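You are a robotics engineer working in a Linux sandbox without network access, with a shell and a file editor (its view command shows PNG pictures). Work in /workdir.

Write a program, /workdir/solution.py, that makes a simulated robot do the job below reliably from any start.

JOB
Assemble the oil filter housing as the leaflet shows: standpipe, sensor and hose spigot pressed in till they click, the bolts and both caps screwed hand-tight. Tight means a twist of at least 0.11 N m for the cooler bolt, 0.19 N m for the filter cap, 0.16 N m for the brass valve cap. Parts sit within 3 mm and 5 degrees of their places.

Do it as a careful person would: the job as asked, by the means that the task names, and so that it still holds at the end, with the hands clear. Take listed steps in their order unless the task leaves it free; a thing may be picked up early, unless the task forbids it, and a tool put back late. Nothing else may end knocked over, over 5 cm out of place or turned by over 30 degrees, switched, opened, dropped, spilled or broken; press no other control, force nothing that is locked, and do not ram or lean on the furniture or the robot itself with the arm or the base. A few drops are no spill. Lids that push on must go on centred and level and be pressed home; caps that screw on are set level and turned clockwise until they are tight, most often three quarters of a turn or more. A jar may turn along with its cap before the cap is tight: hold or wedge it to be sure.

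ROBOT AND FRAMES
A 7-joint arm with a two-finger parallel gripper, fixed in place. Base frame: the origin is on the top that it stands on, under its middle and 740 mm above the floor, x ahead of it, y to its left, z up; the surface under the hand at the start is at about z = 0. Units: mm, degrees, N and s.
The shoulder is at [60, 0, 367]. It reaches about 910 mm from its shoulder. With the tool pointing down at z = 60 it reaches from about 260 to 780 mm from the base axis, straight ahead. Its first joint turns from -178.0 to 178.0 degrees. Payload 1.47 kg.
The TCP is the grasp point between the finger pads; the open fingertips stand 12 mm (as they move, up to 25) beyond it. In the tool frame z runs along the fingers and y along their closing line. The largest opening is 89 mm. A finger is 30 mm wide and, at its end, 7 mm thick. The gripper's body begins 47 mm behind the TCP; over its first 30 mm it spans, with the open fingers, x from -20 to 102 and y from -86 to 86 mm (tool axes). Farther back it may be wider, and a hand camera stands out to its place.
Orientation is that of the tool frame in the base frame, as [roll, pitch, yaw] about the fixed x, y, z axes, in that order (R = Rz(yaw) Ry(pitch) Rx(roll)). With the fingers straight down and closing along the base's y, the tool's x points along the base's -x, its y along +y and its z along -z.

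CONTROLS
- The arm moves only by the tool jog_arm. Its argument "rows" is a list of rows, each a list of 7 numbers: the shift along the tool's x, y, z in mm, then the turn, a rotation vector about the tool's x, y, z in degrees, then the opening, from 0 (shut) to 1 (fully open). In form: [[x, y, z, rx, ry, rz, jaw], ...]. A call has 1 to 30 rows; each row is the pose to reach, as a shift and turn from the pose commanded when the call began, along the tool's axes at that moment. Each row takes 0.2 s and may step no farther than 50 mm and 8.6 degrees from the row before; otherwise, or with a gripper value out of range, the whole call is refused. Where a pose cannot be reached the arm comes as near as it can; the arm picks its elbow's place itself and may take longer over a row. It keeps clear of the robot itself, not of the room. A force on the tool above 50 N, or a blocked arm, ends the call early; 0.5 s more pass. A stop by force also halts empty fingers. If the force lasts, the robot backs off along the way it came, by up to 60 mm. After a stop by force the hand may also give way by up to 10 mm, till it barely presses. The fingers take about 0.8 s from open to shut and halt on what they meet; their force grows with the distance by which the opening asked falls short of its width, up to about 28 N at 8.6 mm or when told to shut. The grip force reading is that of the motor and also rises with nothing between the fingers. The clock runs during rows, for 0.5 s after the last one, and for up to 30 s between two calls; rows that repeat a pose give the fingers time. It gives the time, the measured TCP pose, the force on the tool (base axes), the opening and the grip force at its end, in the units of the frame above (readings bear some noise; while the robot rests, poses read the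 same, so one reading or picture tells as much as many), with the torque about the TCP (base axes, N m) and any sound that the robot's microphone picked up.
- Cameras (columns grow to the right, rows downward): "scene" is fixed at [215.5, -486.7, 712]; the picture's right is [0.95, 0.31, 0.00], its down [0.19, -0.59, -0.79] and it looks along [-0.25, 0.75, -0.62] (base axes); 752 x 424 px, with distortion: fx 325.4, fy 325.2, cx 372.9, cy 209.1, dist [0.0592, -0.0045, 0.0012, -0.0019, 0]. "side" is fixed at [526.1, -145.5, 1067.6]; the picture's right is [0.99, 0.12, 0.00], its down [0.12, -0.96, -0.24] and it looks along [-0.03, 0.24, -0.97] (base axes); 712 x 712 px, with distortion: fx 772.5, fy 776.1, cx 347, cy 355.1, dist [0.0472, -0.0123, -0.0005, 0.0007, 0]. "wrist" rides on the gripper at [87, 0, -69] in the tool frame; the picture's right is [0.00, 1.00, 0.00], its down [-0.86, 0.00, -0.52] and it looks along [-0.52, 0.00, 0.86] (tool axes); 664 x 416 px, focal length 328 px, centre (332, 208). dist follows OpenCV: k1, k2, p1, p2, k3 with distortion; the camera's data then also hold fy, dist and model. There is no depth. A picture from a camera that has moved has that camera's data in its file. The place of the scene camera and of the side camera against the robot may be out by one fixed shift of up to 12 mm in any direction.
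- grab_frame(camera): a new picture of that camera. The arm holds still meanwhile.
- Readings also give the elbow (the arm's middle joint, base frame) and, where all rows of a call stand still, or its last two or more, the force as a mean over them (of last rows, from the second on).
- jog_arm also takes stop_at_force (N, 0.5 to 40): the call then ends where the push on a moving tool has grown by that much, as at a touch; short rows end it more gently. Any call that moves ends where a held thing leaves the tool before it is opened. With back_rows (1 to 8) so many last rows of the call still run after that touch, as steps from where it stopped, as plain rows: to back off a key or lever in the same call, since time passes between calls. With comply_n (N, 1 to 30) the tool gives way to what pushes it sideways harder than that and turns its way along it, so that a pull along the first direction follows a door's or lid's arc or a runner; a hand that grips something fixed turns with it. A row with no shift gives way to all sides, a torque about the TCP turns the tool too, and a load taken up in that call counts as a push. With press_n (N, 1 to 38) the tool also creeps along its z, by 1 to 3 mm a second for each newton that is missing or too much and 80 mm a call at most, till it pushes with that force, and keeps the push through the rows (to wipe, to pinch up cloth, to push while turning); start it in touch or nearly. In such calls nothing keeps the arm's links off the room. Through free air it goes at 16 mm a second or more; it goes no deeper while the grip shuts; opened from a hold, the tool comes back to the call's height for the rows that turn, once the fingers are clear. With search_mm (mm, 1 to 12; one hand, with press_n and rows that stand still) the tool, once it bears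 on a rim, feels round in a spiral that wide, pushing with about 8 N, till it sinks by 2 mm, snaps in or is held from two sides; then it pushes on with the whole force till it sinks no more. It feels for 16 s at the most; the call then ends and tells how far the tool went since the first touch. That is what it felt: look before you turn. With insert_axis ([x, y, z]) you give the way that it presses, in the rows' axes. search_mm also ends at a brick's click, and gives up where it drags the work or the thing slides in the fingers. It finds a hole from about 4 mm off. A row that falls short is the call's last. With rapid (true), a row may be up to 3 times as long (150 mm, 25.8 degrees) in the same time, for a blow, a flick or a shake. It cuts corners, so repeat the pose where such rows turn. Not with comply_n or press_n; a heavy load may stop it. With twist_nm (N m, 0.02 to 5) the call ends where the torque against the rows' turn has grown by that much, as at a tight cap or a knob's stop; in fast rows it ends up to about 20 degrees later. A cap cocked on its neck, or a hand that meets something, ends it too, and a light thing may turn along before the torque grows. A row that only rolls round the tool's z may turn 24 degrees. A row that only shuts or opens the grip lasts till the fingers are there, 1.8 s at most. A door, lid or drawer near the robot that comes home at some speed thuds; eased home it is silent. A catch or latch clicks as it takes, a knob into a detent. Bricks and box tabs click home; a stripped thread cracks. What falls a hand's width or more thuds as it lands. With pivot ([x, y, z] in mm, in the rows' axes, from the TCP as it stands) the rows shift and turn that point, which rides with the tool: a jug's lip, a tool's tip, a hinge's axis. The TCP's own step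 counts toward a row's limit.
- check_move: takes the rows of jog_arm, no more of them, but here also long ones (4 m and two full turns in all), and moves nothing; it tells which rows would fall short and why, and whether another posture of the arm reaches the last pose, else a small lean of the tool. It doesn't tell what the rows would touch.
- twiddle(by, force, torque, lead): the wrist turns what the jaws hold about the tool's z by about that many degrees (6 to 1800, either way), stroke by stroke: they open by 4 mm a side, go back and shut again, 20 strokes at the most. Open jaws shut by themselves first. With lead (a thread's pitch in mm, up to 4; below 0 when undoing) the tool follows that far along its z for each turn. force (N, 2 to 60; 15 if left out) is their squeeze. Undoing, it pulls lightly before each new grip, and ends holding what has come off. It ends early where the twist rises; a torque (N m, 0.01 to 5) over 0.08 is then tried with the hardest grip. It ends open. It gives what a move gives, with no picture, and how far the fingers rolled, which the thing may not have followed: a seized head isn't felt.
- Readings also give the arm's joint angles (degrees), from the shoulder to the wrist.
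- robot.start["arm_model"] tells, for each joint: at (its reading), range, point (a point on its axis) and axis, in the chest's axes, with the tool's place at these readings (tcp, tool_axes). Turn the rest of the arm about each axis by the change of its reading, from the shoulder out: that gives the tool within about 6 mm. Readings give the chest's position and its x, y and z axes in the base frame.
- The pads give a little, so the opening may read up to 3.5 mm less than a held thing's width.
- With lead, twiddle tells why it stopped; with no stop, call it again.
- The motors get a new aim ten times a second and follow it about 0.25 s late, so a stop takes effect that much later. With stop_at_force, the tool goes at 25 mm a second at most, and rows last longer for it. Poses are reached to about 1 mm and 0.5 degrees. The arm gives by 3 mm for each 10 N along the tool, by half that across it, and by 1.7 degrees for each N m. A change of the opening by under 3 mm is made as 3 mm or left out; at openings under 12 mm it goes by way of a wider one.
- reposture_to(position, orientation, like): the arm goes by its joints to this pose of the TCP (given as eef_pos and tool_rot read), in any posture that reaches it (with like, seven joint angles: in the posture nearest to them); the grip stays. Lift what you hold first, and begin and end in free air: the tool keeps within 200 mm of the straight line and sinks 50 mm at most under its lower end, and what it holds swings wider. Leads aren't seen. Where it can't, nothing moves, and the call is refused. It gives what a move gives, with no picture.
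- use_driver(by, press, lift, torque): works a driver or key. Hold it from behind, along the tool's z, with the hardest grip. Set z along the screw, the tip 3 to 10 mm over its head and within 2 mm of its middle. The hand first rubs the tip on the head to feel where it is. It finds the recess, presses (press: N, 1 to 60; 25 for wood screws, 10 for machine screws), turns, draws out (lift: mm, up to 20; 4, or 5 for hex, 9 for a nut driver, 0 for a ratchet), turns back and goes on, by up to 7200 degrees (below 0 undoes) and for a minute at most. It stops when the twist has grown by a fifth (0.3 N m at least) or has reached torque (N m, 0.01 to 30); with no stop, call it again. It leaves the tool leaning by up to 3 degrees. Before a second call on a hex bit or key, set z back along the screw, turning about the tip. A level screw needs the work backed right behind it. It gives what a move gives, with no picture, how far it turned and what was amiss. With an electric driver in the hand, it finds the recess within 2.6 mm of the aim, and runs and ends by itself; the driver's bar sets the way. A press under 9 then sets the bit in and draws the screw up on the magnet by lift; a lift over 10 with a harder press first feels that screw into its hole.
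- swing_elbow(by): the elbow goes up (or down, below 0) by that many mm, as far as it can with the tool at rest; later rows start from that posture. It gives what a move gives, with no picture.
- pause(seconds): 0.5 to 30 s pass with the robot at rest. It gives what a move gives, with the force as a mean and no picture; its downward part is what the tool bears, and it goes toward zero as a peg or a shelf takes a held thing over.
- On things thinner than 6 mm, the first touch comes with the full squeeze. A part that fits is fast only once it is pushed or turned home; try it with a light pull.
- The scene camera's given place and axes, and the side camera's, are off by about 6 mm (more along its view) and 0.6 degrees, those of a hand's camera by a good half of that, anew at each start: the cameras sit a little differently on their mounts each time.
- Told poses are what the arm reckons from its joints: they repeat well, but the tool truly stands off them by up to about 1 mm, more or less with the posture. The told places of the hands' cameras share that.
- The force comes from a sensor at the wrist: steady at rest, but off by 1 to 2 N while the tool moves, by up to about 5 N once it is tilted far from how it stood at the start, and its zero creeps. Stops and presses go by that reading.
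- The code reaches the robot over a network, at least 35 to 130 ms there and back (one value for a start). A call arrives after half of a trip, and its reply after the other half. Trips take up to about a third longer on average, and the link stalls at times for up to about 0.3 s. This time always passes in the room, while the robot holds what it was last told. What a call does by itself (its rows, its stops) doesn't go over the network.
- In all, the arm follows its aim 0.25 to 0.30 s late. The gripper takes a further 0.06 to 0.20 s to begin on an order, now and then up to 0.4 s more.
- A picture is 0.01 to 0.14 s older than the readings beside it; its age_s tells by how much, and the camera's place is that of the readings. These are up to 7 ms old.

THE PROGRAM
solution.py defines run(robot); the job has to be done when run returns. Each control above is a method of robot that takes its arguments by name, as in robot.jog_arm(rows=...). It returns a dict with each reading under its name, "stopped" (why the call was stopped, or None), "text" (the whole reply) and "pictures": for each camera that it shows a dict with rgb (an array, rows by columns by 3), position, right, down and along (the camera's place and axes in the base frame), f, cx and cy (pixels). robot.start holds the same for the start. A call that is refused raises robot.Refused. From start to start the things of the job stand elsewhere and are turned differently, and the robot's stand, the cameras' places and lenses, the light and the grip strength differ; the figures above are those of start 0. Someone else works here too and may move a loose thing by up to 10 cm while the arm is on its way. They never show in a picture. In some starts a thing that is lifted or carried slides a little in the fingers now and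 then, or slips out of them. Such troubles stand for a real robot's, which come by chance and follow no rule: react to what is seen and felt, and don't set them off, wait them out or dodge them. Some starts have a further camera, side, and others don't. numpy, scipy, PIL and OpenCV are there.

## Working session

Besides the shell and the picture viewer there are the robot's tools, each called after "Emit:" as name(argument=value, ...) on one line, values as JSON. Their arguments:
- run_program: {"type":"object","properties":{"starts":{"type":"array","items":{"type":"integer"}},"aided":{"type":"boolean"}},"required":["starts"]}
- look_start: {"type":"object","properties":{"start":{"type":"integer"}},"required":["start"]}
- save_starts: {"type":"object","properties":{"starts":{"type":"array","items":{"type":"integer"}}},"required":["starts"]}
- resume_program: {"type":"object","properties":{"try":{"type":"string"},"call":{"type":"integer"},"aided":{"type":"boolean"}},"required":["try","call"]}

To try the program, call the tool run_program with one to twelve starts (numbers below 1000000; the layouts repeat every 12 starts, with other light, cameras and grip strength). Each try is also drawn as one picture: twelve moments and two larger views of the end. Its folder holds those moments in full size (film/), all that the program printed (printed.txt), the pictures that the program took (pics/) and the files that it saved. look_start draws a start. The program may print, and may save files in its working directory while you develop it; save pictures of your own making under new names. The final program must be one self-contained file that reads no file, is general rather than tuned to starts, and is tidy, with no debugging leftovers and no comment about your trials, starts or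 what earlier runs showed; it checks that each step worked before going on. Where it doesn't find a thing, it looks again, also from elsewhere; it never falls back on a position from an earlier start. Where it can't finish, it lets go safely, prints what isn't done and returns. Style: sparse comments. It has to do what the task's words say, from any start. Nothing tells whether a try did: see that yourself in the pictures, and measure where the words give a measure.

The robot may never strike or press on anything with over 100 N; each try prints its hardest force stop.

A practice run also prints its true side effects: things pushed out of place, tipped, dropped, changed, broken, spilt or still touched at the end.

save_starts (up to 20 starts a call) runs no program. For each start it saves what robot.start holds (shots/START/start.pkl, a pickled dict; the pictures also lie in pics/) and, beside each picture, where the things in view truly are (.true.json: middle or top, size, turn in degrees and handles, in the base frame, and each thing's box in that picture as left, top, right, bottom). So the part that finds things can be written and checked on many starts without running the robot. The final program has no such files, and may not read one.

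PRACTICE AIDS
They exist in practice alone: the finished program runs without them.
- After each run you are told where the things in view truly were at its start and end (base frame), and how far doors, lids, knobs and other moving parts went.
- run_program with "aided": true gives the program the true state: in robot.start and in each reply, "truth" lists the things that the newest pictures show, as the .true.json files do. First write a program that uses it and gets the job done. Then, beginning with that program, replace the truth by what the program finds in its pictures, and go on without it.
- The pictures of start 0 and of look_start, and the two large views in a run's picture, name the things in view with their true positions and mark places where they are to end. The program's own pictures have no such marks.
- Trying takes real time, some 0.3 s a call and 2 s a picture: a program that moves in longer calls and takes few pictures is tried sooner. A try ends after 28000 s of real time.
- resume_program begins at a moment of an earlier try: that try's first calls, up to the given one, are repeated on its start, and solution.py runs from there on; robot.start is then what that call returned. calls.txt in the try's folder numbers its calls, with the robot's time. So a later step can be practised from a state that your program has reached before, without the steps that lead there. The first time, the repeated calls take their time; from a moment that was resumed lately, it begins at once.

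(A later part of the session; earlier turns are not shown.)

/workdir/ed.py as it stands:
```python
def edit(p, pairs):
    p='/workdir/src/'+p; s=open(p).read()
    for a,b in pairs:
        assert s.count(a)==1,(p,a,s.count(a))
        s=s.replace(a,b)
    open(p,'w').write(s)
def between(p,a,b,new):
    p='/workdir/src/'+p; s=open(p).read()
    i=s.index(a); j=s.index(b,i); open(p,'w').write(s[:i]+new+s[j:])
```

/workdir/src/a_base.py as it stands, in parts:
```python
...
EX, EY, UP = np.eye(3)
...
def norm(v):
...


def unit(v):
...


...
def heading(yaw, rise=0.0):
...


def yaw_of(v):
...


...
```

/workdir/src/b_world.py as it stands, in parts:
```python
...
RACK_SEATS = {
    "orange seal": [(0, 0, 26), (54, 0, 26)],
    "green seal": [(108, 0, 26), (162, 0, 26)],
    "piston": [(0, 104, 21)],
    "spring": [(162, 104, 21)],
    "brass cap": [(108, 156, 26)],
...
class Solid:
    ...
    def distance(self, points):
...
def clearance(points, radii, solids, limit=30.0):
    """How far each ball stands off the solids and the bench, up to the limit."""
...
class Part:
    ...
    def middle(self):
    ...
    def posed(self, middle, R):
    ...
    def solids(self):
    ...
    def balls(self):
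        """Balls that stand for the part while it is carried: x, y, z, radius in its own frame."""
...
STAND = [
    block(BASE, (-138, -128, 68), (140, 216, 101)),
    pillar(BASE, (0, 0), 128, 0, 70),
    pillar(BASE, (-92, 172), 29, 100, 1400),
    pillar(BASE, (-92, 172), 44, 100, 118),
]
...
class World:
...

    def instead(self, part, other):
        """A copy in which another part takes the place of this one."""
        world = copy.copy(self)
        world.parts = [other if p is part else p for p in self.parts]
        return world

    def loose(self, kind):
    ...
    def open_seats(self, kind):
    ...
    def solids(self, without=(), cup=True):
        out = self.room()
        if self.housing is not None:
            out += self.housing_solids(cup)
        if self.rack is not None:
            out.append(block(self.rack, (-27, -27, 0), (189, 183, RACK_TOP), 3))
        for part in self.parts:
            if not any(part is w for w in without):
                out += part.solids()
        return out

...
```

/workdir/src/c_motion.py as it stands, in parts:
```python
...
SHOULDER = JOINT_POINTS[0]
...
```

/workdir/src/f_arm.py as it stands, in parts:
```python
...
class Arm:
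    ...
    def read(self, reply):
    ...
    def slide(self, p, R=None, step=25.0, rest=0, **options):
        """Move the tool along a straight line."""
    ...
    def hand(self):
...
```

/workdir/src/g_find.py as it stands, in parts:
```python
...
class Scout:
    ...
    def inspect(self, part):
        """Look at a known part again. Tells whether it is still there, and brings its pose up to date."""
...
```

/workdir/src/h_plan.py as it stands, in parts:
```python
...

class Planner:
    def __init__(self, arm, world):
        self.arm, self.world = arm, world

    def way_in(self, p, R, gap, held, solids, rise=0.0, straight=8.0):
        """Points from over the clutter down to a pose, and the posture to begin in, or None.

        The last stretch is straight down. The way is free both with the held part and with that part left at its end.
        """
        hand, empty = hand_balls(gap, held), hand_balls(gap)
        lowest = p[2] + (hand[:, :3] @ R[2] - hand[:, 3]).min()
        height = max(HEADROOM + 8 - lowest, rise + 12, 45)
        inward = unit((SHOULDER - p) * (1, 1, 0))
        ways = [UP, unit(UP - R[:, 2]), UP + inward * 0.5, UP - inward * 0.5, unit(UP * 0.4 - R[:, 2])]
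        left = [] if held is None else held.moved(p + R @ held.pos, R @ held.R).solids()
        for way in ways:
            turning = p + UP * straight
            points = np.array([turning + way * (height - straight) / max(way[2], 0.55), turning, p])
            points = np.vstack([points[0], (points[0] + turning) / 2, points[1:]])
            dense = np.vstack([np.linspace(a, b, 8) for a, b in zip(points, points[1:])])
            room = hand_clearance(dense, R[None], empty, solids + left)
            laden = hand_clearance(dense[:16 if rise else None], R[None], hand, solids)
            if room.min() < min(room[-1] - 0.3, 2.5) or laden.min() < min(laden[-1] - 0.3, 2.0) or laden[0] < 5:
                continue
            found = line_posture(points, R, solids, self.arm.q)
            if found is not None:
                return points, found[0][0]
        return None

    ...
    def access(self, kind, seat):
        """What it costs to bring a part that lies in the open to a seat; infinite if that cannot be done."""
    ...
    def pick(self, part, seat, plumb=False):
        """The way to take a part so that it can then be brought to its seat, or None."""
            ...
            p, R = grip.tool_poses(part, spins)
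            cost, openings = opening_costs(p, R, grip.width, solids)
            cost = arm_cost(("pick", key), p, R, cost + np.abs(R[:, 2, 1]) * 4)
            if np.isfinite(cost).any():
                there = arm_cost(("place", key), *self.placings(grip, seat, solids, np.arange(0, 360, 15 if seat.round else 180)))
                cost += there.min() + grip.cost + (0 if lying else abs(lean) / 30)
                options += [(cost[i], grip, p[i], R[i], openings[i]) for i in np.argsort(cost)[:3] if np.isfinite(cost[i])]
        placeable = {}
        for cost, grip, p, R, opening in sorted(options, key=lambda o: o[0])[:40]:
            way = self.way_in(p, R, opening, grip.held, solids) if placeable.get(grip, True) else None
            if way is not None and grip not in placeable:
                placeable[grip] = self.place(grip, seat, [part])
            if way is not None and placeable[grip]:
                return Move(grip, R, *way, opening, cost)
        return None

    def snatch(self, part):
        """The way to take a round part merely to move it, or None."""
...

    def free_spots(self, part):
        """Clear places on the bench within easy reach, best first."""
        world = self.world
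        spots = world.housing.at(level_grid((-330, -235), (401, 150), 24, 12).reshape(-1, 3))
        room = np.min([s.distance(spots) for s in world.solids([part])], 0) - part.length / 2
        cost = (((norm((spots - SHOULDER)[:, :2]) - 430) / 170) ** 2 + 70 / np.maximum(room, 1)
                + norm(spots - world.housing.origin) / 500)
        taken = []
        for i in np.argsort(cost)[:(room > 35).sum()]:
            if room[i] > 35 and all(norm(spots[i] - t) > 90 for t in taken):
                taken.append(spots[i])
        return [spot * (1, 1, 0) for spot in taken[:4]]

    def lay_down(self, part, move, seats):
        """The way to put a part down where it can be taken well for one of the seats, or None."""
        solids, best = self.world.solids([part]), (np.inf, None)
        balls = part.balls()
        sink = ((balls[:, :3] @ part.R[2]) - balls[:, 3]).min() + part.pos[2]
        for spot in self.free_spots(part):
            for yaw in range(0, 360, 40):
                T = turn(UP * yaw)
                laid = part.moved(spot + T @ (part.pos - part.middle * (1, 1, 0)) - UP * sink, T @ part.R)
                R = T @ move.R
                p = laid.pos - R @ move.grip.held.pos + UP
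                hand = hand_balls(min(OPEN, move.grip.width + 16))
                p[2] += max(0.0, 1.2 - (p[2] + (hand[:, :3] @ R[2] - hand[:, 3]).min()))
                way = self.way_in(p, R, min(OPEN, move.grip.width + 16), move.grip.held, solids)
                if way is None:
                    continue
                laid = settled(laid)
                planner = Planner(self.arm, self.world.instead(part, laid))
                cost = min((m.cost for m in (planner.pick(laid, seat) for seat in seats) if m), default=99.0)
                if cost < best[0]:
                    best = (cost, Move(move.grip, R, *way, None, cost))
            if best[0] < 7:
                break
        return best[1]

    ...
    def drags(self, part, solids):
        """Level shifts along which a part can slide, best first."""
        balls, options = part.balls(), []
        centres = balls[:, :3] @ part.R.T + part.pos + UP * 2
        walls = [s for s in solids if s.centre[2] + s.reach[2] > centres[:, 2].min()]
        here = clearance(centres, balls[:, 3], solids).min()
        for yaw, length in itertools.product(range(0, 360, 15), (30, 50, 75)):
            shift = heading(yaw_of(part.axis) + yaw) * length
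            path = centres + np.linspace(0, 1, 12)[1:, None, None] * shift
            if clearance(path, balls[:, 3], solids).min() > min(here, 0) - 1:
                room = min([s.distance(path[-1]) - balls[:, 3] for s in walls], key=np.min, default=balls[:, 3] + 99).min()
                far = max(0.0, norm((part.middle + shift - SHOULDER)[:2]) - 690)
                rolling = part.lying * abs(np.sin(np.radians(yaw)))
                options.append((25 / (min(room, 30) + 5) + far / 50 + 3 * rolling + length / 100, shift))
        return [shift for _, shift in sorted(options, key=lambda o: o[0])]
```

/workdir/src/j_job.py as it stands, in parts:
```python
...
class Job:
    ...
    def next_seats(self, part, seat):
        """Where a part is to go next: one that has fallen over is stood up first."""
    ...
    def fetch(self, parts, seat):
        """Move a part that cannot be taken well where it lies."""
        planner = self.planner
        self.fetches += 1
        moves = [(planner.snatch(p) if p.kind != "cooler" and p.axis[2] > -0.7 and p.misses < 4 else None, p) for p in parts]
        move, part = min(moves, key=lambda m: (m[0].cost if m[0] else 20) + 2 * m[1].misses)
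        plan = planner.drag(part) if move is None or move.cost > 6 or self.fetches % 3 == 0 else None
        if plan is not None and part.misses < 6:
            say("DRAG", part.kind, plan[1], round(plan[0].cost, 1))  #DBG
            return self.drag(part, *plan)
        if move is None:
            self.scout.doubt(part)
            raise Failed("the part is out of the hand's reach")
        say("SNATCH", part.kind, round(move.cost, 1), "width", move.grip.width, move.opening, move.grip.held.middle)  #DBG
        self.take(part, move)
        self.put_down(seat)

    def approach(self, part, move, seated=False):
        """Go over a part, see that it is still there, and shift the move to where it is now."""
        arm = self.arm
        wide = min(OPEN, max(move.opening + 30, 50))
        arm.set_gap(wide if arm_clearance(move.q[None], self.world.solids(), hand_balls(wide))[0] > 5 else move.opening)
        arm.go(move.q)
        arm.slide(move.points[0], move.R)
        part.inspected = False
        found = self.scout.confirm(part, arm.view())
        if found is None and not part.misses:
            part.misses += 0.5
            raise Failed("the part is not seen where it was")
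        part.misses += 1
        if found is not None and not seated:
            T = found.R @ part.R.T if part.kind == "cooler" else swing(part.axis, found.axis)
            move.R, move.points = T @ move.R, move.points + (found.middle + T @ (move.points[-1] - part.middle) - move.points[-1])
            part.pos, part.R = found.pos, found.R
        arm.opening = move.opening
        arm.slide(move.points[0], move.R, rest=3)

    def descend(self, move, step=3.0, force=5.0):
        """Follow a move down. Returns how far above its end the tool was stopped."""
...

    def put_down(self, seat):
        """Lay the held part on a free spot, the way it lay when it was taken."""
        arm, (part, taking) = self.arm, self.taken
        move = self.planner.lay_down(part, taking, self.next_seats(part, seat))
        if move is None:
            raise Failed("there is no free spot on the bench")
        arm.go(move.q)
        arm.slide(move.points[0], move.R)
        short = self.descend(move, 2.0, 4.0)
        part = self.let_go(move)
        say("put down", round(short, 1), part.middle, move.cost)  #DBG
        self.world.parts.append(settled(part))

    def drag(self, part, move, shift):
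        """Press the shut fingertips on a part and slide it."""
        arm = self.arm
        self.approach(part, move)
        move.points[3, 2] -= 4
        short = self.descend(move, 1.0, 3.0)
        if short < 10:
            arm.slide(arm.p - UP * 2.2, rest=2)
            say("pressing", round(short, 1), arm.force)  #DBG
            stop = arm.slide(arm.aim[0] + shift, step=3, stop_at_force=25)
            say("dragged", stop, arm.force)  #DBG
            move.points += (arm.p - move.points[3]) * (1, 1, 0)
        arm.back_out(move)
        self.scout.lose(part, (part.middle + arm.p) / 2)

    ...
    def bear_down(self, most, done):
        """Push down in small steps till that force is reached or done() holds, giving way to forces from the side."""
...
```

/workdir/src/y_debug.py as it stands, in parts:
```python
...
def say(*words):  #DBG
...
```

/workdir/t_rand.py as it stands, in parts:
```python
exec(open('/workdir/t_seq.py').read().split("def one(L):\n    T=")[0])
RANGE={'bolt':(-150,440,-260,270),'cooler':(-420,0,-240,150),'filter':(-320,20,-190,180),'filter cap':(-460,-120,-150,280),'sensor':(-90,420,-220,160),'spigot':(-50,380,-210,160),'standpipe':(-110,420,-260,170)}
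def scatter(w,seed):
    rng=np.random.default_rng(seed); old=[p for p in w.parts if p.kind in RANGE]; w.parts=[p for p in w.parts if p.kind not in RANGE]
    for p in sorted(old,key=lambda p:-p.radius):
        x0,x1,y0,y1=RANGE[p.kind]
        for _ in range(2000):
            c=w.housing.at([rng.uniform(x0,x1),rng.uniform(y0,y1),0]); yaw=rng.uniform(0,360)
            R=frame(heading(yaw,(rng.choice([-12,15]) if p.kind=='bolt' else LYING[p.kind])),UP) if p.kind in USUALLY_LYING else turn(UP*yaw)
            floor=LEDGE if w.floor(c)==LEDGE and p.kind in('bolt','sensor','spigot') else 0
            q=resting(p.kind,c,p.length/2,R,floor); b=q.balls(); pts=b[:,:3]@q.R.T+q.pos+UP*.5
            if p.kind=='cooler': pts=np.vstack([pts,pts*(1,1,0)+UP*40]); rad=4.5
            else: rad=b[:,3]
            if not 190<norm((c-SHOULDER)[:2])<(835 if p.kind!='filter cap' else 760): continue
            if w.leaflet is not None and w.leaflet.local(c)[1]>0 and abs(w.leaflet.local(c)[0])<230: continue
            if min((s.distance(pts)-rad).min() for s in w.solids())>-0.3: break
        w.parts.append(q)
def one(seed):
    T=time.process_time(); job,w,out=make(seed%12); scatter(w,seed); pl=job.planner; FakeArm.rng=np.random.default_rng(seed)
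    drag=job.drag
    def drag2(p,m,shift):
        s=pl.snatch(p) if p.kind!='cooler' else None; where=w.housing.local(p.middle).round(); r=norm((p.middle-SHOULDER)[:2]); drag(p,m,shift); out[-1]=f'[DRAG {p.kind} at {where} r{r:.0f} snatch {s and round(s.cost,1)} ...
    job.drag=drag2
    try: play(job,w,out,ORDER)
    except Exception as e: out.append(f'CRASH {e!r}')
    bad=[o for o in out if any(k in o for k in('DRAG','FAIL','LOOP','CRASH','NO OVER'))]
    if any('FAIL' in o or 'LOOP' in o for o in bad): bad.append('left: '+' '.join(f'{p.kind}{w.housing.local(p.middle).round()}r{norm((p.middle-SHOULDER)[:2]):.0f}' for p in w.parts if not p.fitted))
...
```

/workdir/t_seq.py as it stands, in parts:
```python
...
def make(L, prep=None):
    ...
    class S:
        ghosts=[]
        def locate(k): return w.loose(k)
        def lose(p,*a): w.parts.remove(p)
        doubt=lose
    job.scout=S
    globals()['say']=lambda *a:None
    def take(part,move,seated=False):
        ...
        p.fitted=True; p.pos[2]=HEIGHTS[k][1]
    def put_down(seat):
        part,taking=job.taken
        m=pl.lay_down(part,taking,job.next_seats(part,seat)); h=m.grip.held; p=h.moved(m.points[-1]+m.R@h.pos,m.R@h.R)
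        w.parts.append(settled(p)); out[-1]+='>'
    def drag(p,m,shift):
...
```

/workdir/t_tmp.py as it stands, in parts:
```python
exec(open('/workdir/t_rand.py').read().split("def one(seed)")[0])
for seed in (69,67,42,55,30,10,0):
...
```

```bash
cd /workdir && export OMP_NUM_THREADS=1; python3 - <<'E'
from ed import *
edit('b_world.py',[('''    def instead(self, part, other):
        """A copy in which another part takes the place of this one."""
        world = copy.copy(self)
        world.parts = [other if p is part else p for p in self.parts]
        return world
''','''    def changed(self, gone, added=()):
        """A copy without some parts and with others."""
        world = copy.copy(self)
        world.parts = [p for p in self.parts if p not in gone] + list(added)
        return world
'''),("            if not any(part is w for w in without):","            if part not in without:")])
edit('h_plan.py',[
('''class Planner:
    def __init__(self, arm, world):
        self.arm, self.world = arm, world
''','''def cost_of(move):
    return np.inf if move is None else move.cost


class Planner:
    """Chooses grips and ways for the hand."""

    def __init__(self, arm, world):
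        self.arm, self.world = arm, world

    def supposing(self, gone, added=()):
        return Planner(self.arm, self.world.changed(gone, added))
'''),
("UP - inward * 0.5, unit(UP * 0.4 - R[:, 2])]","UP - inward * 0.5, unit(UP * 0.4 - R[:, 2]), UP - inward]"),
("key=lambda o: o[0])[:40]:","key=lambda o: o[0])[:40 if seat.round else 150]:"),
('''    def free_spots(self, part):''','''    def hindrance(self, part, seat):
        """What it costs to get a part to its seat, by way of a free spot if it lies."""
        if part.lying:
            return max(self.access(part.kind, seat), cost_of(self.snatch(part)))
        return cost_of(self.pick(part, seat))

    def blockers(self, part, seat):
        """The loose parts that keep the hand from a part or from its seat."""
        def gap(other):
            return min(norm(other.middle - part.middle), norm(other.middle - seat.part.pos))

        near = [p for p in self.world.parts if not (p.fitted or p is part or p.kind in (*RACK_SEATS, "cooler")) and gap(p) < 330]
        if not near or self.hindrance(part, seat) < 10 or self.supposing(near).hindrance(part, seat) > 8:
            return []
        for other in sorted(near, key=gap, reverse=True):
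            rest = [p for p in near if p is not other]
            if self.supposing(rest).hindrance(part, seat) < 8:
                near = rest
        return near

    def free_spots(self, part, count=4):'''),
("for spot in taken[:4]]","for spot in taken[:count]]"),
('''    def lay_down(self, part, move, seats):''','''    def lay_down(self, part, move, seats, spots=()):'''),
("        for spot in self.free_spots(part):","        for spot in spots or self.free_spots(part):"),
('''                planner = Planner(self.arm, self.world.instead(part, laid))
                cost = min((m.cost for m in (planner.pick(laid, seat) for seat in seats) if m), default=99.0)
''','''                cost = min([cost_of(self.supposing([part], [laid]).pick(laid, seat)) for seat in seats] + [99.0])
'''),
('''        here = clearance(centres, balls[:, 3], solids).min()
        for yaw, length in itertools.product(range(0, 360, 15), (30, 50, 75)):
            shift = heading(yaw_of(part.axis) + yaw) * length
            path = centres + np.linspace(0, 1, 12)[1:, None, None] * shift
            if clearance(path, balls[:, 3], solids).min() > min(here, 0) - 1:
                room = min([s.distance(path[-1]) - balls[:, 3] for s in walls], key=np.min, default=balls[:, 3] + 99).min()
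                far = max(0.0, norm((part.middle + shift - SHOULDER)[:2]) - 690)
                rolling = part.lying * abs(np.sin(np.radians(yaw)))
                options.append((25 / (min(room, 30) + 5) + far / 50 + 3 * rolling + length / 100, shift))
''','''        here = clearance(centres, balls[:, 3], solids).min()

        def plight(shift):
            room = min([(s.distance(centres + shift) - balls[:, 3]).min() for s in walls] + [30])
            return 25 / (max(room, -2) + 5) + max(0.0, norm((part.middle + shift - SHOULDER)[:2]) - 690) / 35

        for yaw, length in itertools.product(range(0, 360, 15), (30, 50, 75)):
            shift = heading(yaw_of(part.axis) + yaw) * length
            path = centres + np.linspace(0, 1, 12)[1:, None, None] * shift
            gain = plight(shift * 0) - plight(shift)
            if clearance(path, balls[:, 3], solids).min() > min(here, 0) - 1:
                rolling = part.lying * abs(np.sin(np.radians(yaw)))
                options.append((2 * rolling + length / 100 + 3 * (gain < 0.3) - gain + self.arm.rng.random() / 2, shift))
'''),
])
edit('j_job.py',[
('''        plan = planner.drag(part) if move is None or move.cost > 6 or self.fetches % 3 == 0 else None
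''','''        if any(self.clear_way(part, goal) for goal in self.next_seats(part, seat)[:1]):
            return
        plan = planner.drag(part) if cost_of(move) > 4 + 2 * self.fetches or self.fetches % 3 == 0 else None
'''),
('''    def approach(self, part, move, seated=False):''','''    def clear_way(self, part, seat):
        """Move a loose part aside that keeps the hand from a part or from its seat. Tells whether there was one."""
        planner = self.planner
        blockers = planner.blockers(part, seat)
        for other in blockers:
            say("BLOCKER", other.kind, "of", part.kind, len(blockers))  #DBG
            if not self.scout.inspect(other):
                self.scout.lose(other)
                return True
            move = planner.snatch(other) if other.misses < 3 else None
            if move is None:
                continue
            moved = [other.posed(spot + UP * other.middle[2], other.R) for spot in planner.free_spots(other, 10)]
            spots = [p.middle * (1, 1, 0) for p in moved if planner.supposing(blockers, [p]).hindrance(part, seat) < 9]
            if spots:
                self.take(other, move)
                self.put_down(self.world.open_seats(other.kind)[0], spots[:4])
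                return True
        return False

    def approach(self, part, move, seated=False):'''),
("    def put_down(self, seat):","    def put_down(self, seat, spots=()):"),
("lay_down(part, taking, self.next_seats(part, seat))","lay_down(part, taking, self.next_seats(part, seat), spots)"),
('''        short = self.descend(move, 1.0, 3.0)
        if short < 10:
            arm.slide(arm.p - UP * 2.2, rest=2)
            say("pressing", round(short, 1), arm.force)  #DBG
            stop = arm.slide(arm.aim[0] + shift, step=3, stop_at_force=25)
            say("dragged", stop, arm.force)  #DBG
''','''        if self.descend(move, 1.0, 3.0) < 10:
            self.bear_down(16 if part.kind == "cooler" else 4.5, lambda: arm.p[2] < move.points[3][2] - 1)
            arm.slide(arm.aim[0] + shift, step=3, stop_at_force=25)
            say("dragged", arm.reply["stopped"], arm.force)  #DBG
'''),
])
s=open('t_seq.py').read()
s=s.replace("def put_down(seat):","def put_down(seat,spots=()):").replace("job.next_seats(part,seat)); h","job.next_seats(part,seat),spots); out[-1]+=' [ASIDE]'*bool(spots); h").replace("        doubt=lose","        doubt=lose\n        def inspect(p): return True")
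open('t_seq.py','w').write(s)
s=open('t_rand.py').read()
s=s.replace("'NO OVER')","'NO OVER','ASIDE')").replace("            if min((s.distance(pts)-rad).min() for s in w.solids())>-0.3: break","            if STAND[0].distance(c*(1,1,0)+UP*80)<35: continue\n            if min((s.distance(pts)-rad).min() for s in w.solids())>-0.3: break")
open('t_rand.py','w').write(s)
E
grep -n "instead" src/*.py; timeout 570 python3 t_seq.py | sed 's/([^)]*)//g' | cut -c1-420
```

```text
0  oraal:4 oraal:4 greal:3 greal:4 cooer:0 bollt:3 bollt:2 bollt:4 bollt:5 bollt:5 senor:2> senor:5 DRAG spigot [-12.21  27.4    0.  ] tilt 37 filer:1 [ASIDE]> DRAG spigot [-12.21  27.4    0.  ] tilt 37 spiot:4> spiot:3 stape:6 pison:3 sprng:4 braap:1 filer:1 filap:1
1  oraal:4 oraal:4 greal:3 greal:3 cooer:3 bollt:3 bollt:2> bollt:7 bollt:6 bollt:5 senor:6 spiot:3> spiot:3 stape:3 pison:3 sprng:3 braap:1 filer:1 filap:1
2  oraal:4 oraal:4 greal:3 greal:4 cooer:3 bollt:3 bollt:2 bollt:6 bollt:6 bollt:2> bollt:3 senor:5 spiot:4> spiot:3 stape:4> stape:4 pison:3 sprng:3 braap:1 filer:2 filap:3
3  oraal:4 oraal:4 greal:3 greal:3 cooer:1 bollt:4 bollt:2 bollt:4 bollt:5 bollt:5> bollt:4 senor:3> senor:5 spiot:7 stape:5 pison:3 sprng:2 braap:1 filer:1 filap:3
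4  oraal:4 oraal:4 greal:3 greal:3 cooer:0 bollt:5 bollt:2 bollt:3> bollt:5 DRAG bolt [-15.83 -47.43   0.  ] tilt 32 bollt:4> bollt:5 senor:3 [ASIDE]> bollt:5> bollt:5 senor:5 spiot:2> spiot:4 stape:4 pison:3 sprng:3 braap:1 filer:1 filap:2
5  oraal:4 oraal:4 greal:3 greal:3 cooer:1 bollt:4 bollt:2 bollt:5 bollt:5 bollt:2> bollt:4 senor:2> senor:5 spiot:4 stape:5 pison:3 sprng:2 braap:1 filer:1 filap:1
6  oraal:4 oraal:4 greal:3 greal:3 cooer:3 bollt:5 bollt:2 bollt:5 bollt:5 bollt:3> bollt:5 senor:2> senor:6 spiot:4 stape:5 pison:4 sprng:3 braap:1 filer:1 filap:1
7  oraal:4 oraal:4 greal:3 greal:3 cooer:1 bollt:4 bollt:2 bollt:7 bollt:3> bollt:5 bollt:4> bollt:4 senor:2> senor:5 spiot:4 stape:4> stape:4 pison:4 sprng:3 braap:1 filer:1 filap:1
8  oraal:4 oraal:4 greal:3 greal:3 cooer:1 bollt:6 bollt:2 bollt:7 bollt:7 bollt:3> bollt:5 senor:6 spiot:3> spiot:4 stape:2> stape:4 pison:4 sprng:3 braap:1 filer:2 filap:3
9  oraal:4 oraal:4 greal:3 greal:3 cooer:2 bollt:5 bollt:2 bollt:6 bollt:4> bollt:5 bollt:5> bollt:5 senor:4> senor:5 spiot:3> spiot:3 stape:3> stape:4 pison:3 sprng:3 braap:0 filer:1 filap:2> filap:1
10  oraal:4 oraal:4 greal:3 greal:3 cooer:0 bollt:5 bollt:2 bollt:7 bollt:3> bollt:5 bollt:4> bollt:5 senor:6 spiot:3> spiot:4 stape:7 pison:5 sprng:4 braap:1 filer:1 filap:3
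11  oraal:4 oraal:4 greal:3 greal:4 cooer:1 bollt:3> bollt:4 bollt:2 bollt:4> bollt:6 bollt:6> bollt:4 DRAG bolt [-74.25  10.55   0.  ] tilt 0 bollt:3> bollt:4 senor:2> senor:5 spiot:4 stape:3 pison:3 sprng:3 braap:1 filer:1 filap:1
```

```bash
cd /workdir && ls && wc -l src/*.py && cat build.py
```

```text
build.py
carve.py
dev.py
ed.py
head.py
kin0.py
meas.py
mon.sh
pics
runs
shots
show.py
solution.py
src
src_bak1
src_bak2
src_bak3
src_bak4
start0
t_bolts.py
t_det.py
t_draw.py
t_end.py
t_feat.py
t_fetch.py
t_ik.py
t_ins.py
t_map.py
t_odd.py
t_plan.py
t_prof.py
t_rand.py
t_route.py
t_seq.py
t_short.py
t_station.py
t_tmp.py
t_why.py
t_worlds.py
tr.py
util.py
v
x_e1.py
x_e2.py
x_find.py
x_lab.py
x_noise.py
x_survey.py
x_try.py
   162 src/a_base.py
   287 src/b_world.py
   317 src/c_motion.py
   301 src/d_vision.py
   263 src/e_parts.py
   183 src/f_arm.py
   310 src/g_find.py
   401 src/h_plan.py
   458 src/j_job.py
    54 src/y_debug.py
  2736 total
import glob,sys
final='final' in sys.argv
extra=[a for a in sys.argv[1:] if a.endswith('.py')]
fs=sorted(glob.glob('/workdir/src/*.py'))
s=''.join(open(f).read() for f in fs+extra)
if final: s=''.join(l for l in s.splitlines(True) if not l.rstrip().endswith('#DBG')).rstrip()+'\n'
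compile(s,'solution.py','exec')
open('/workdir/solution.py','w').write(s); print(len(s.splitlines()),'lines')
## Session 6
Bolt grips need a fine grid (0.5). Full run costs ~120 s CPU.
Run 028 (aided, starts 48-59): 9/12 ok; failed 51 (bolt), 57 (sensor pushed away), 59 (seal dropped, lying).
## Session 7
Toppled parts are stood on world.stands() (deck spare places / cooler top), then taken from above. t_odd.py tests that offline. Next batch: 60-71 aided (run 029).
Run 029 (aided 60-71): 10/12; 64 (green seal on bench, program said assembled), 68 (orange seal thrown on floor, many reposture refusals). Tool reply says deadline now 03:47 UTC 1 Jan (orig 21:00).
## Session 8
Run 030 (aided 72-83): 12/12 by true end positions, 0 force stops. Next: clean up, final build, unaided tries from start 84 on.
```

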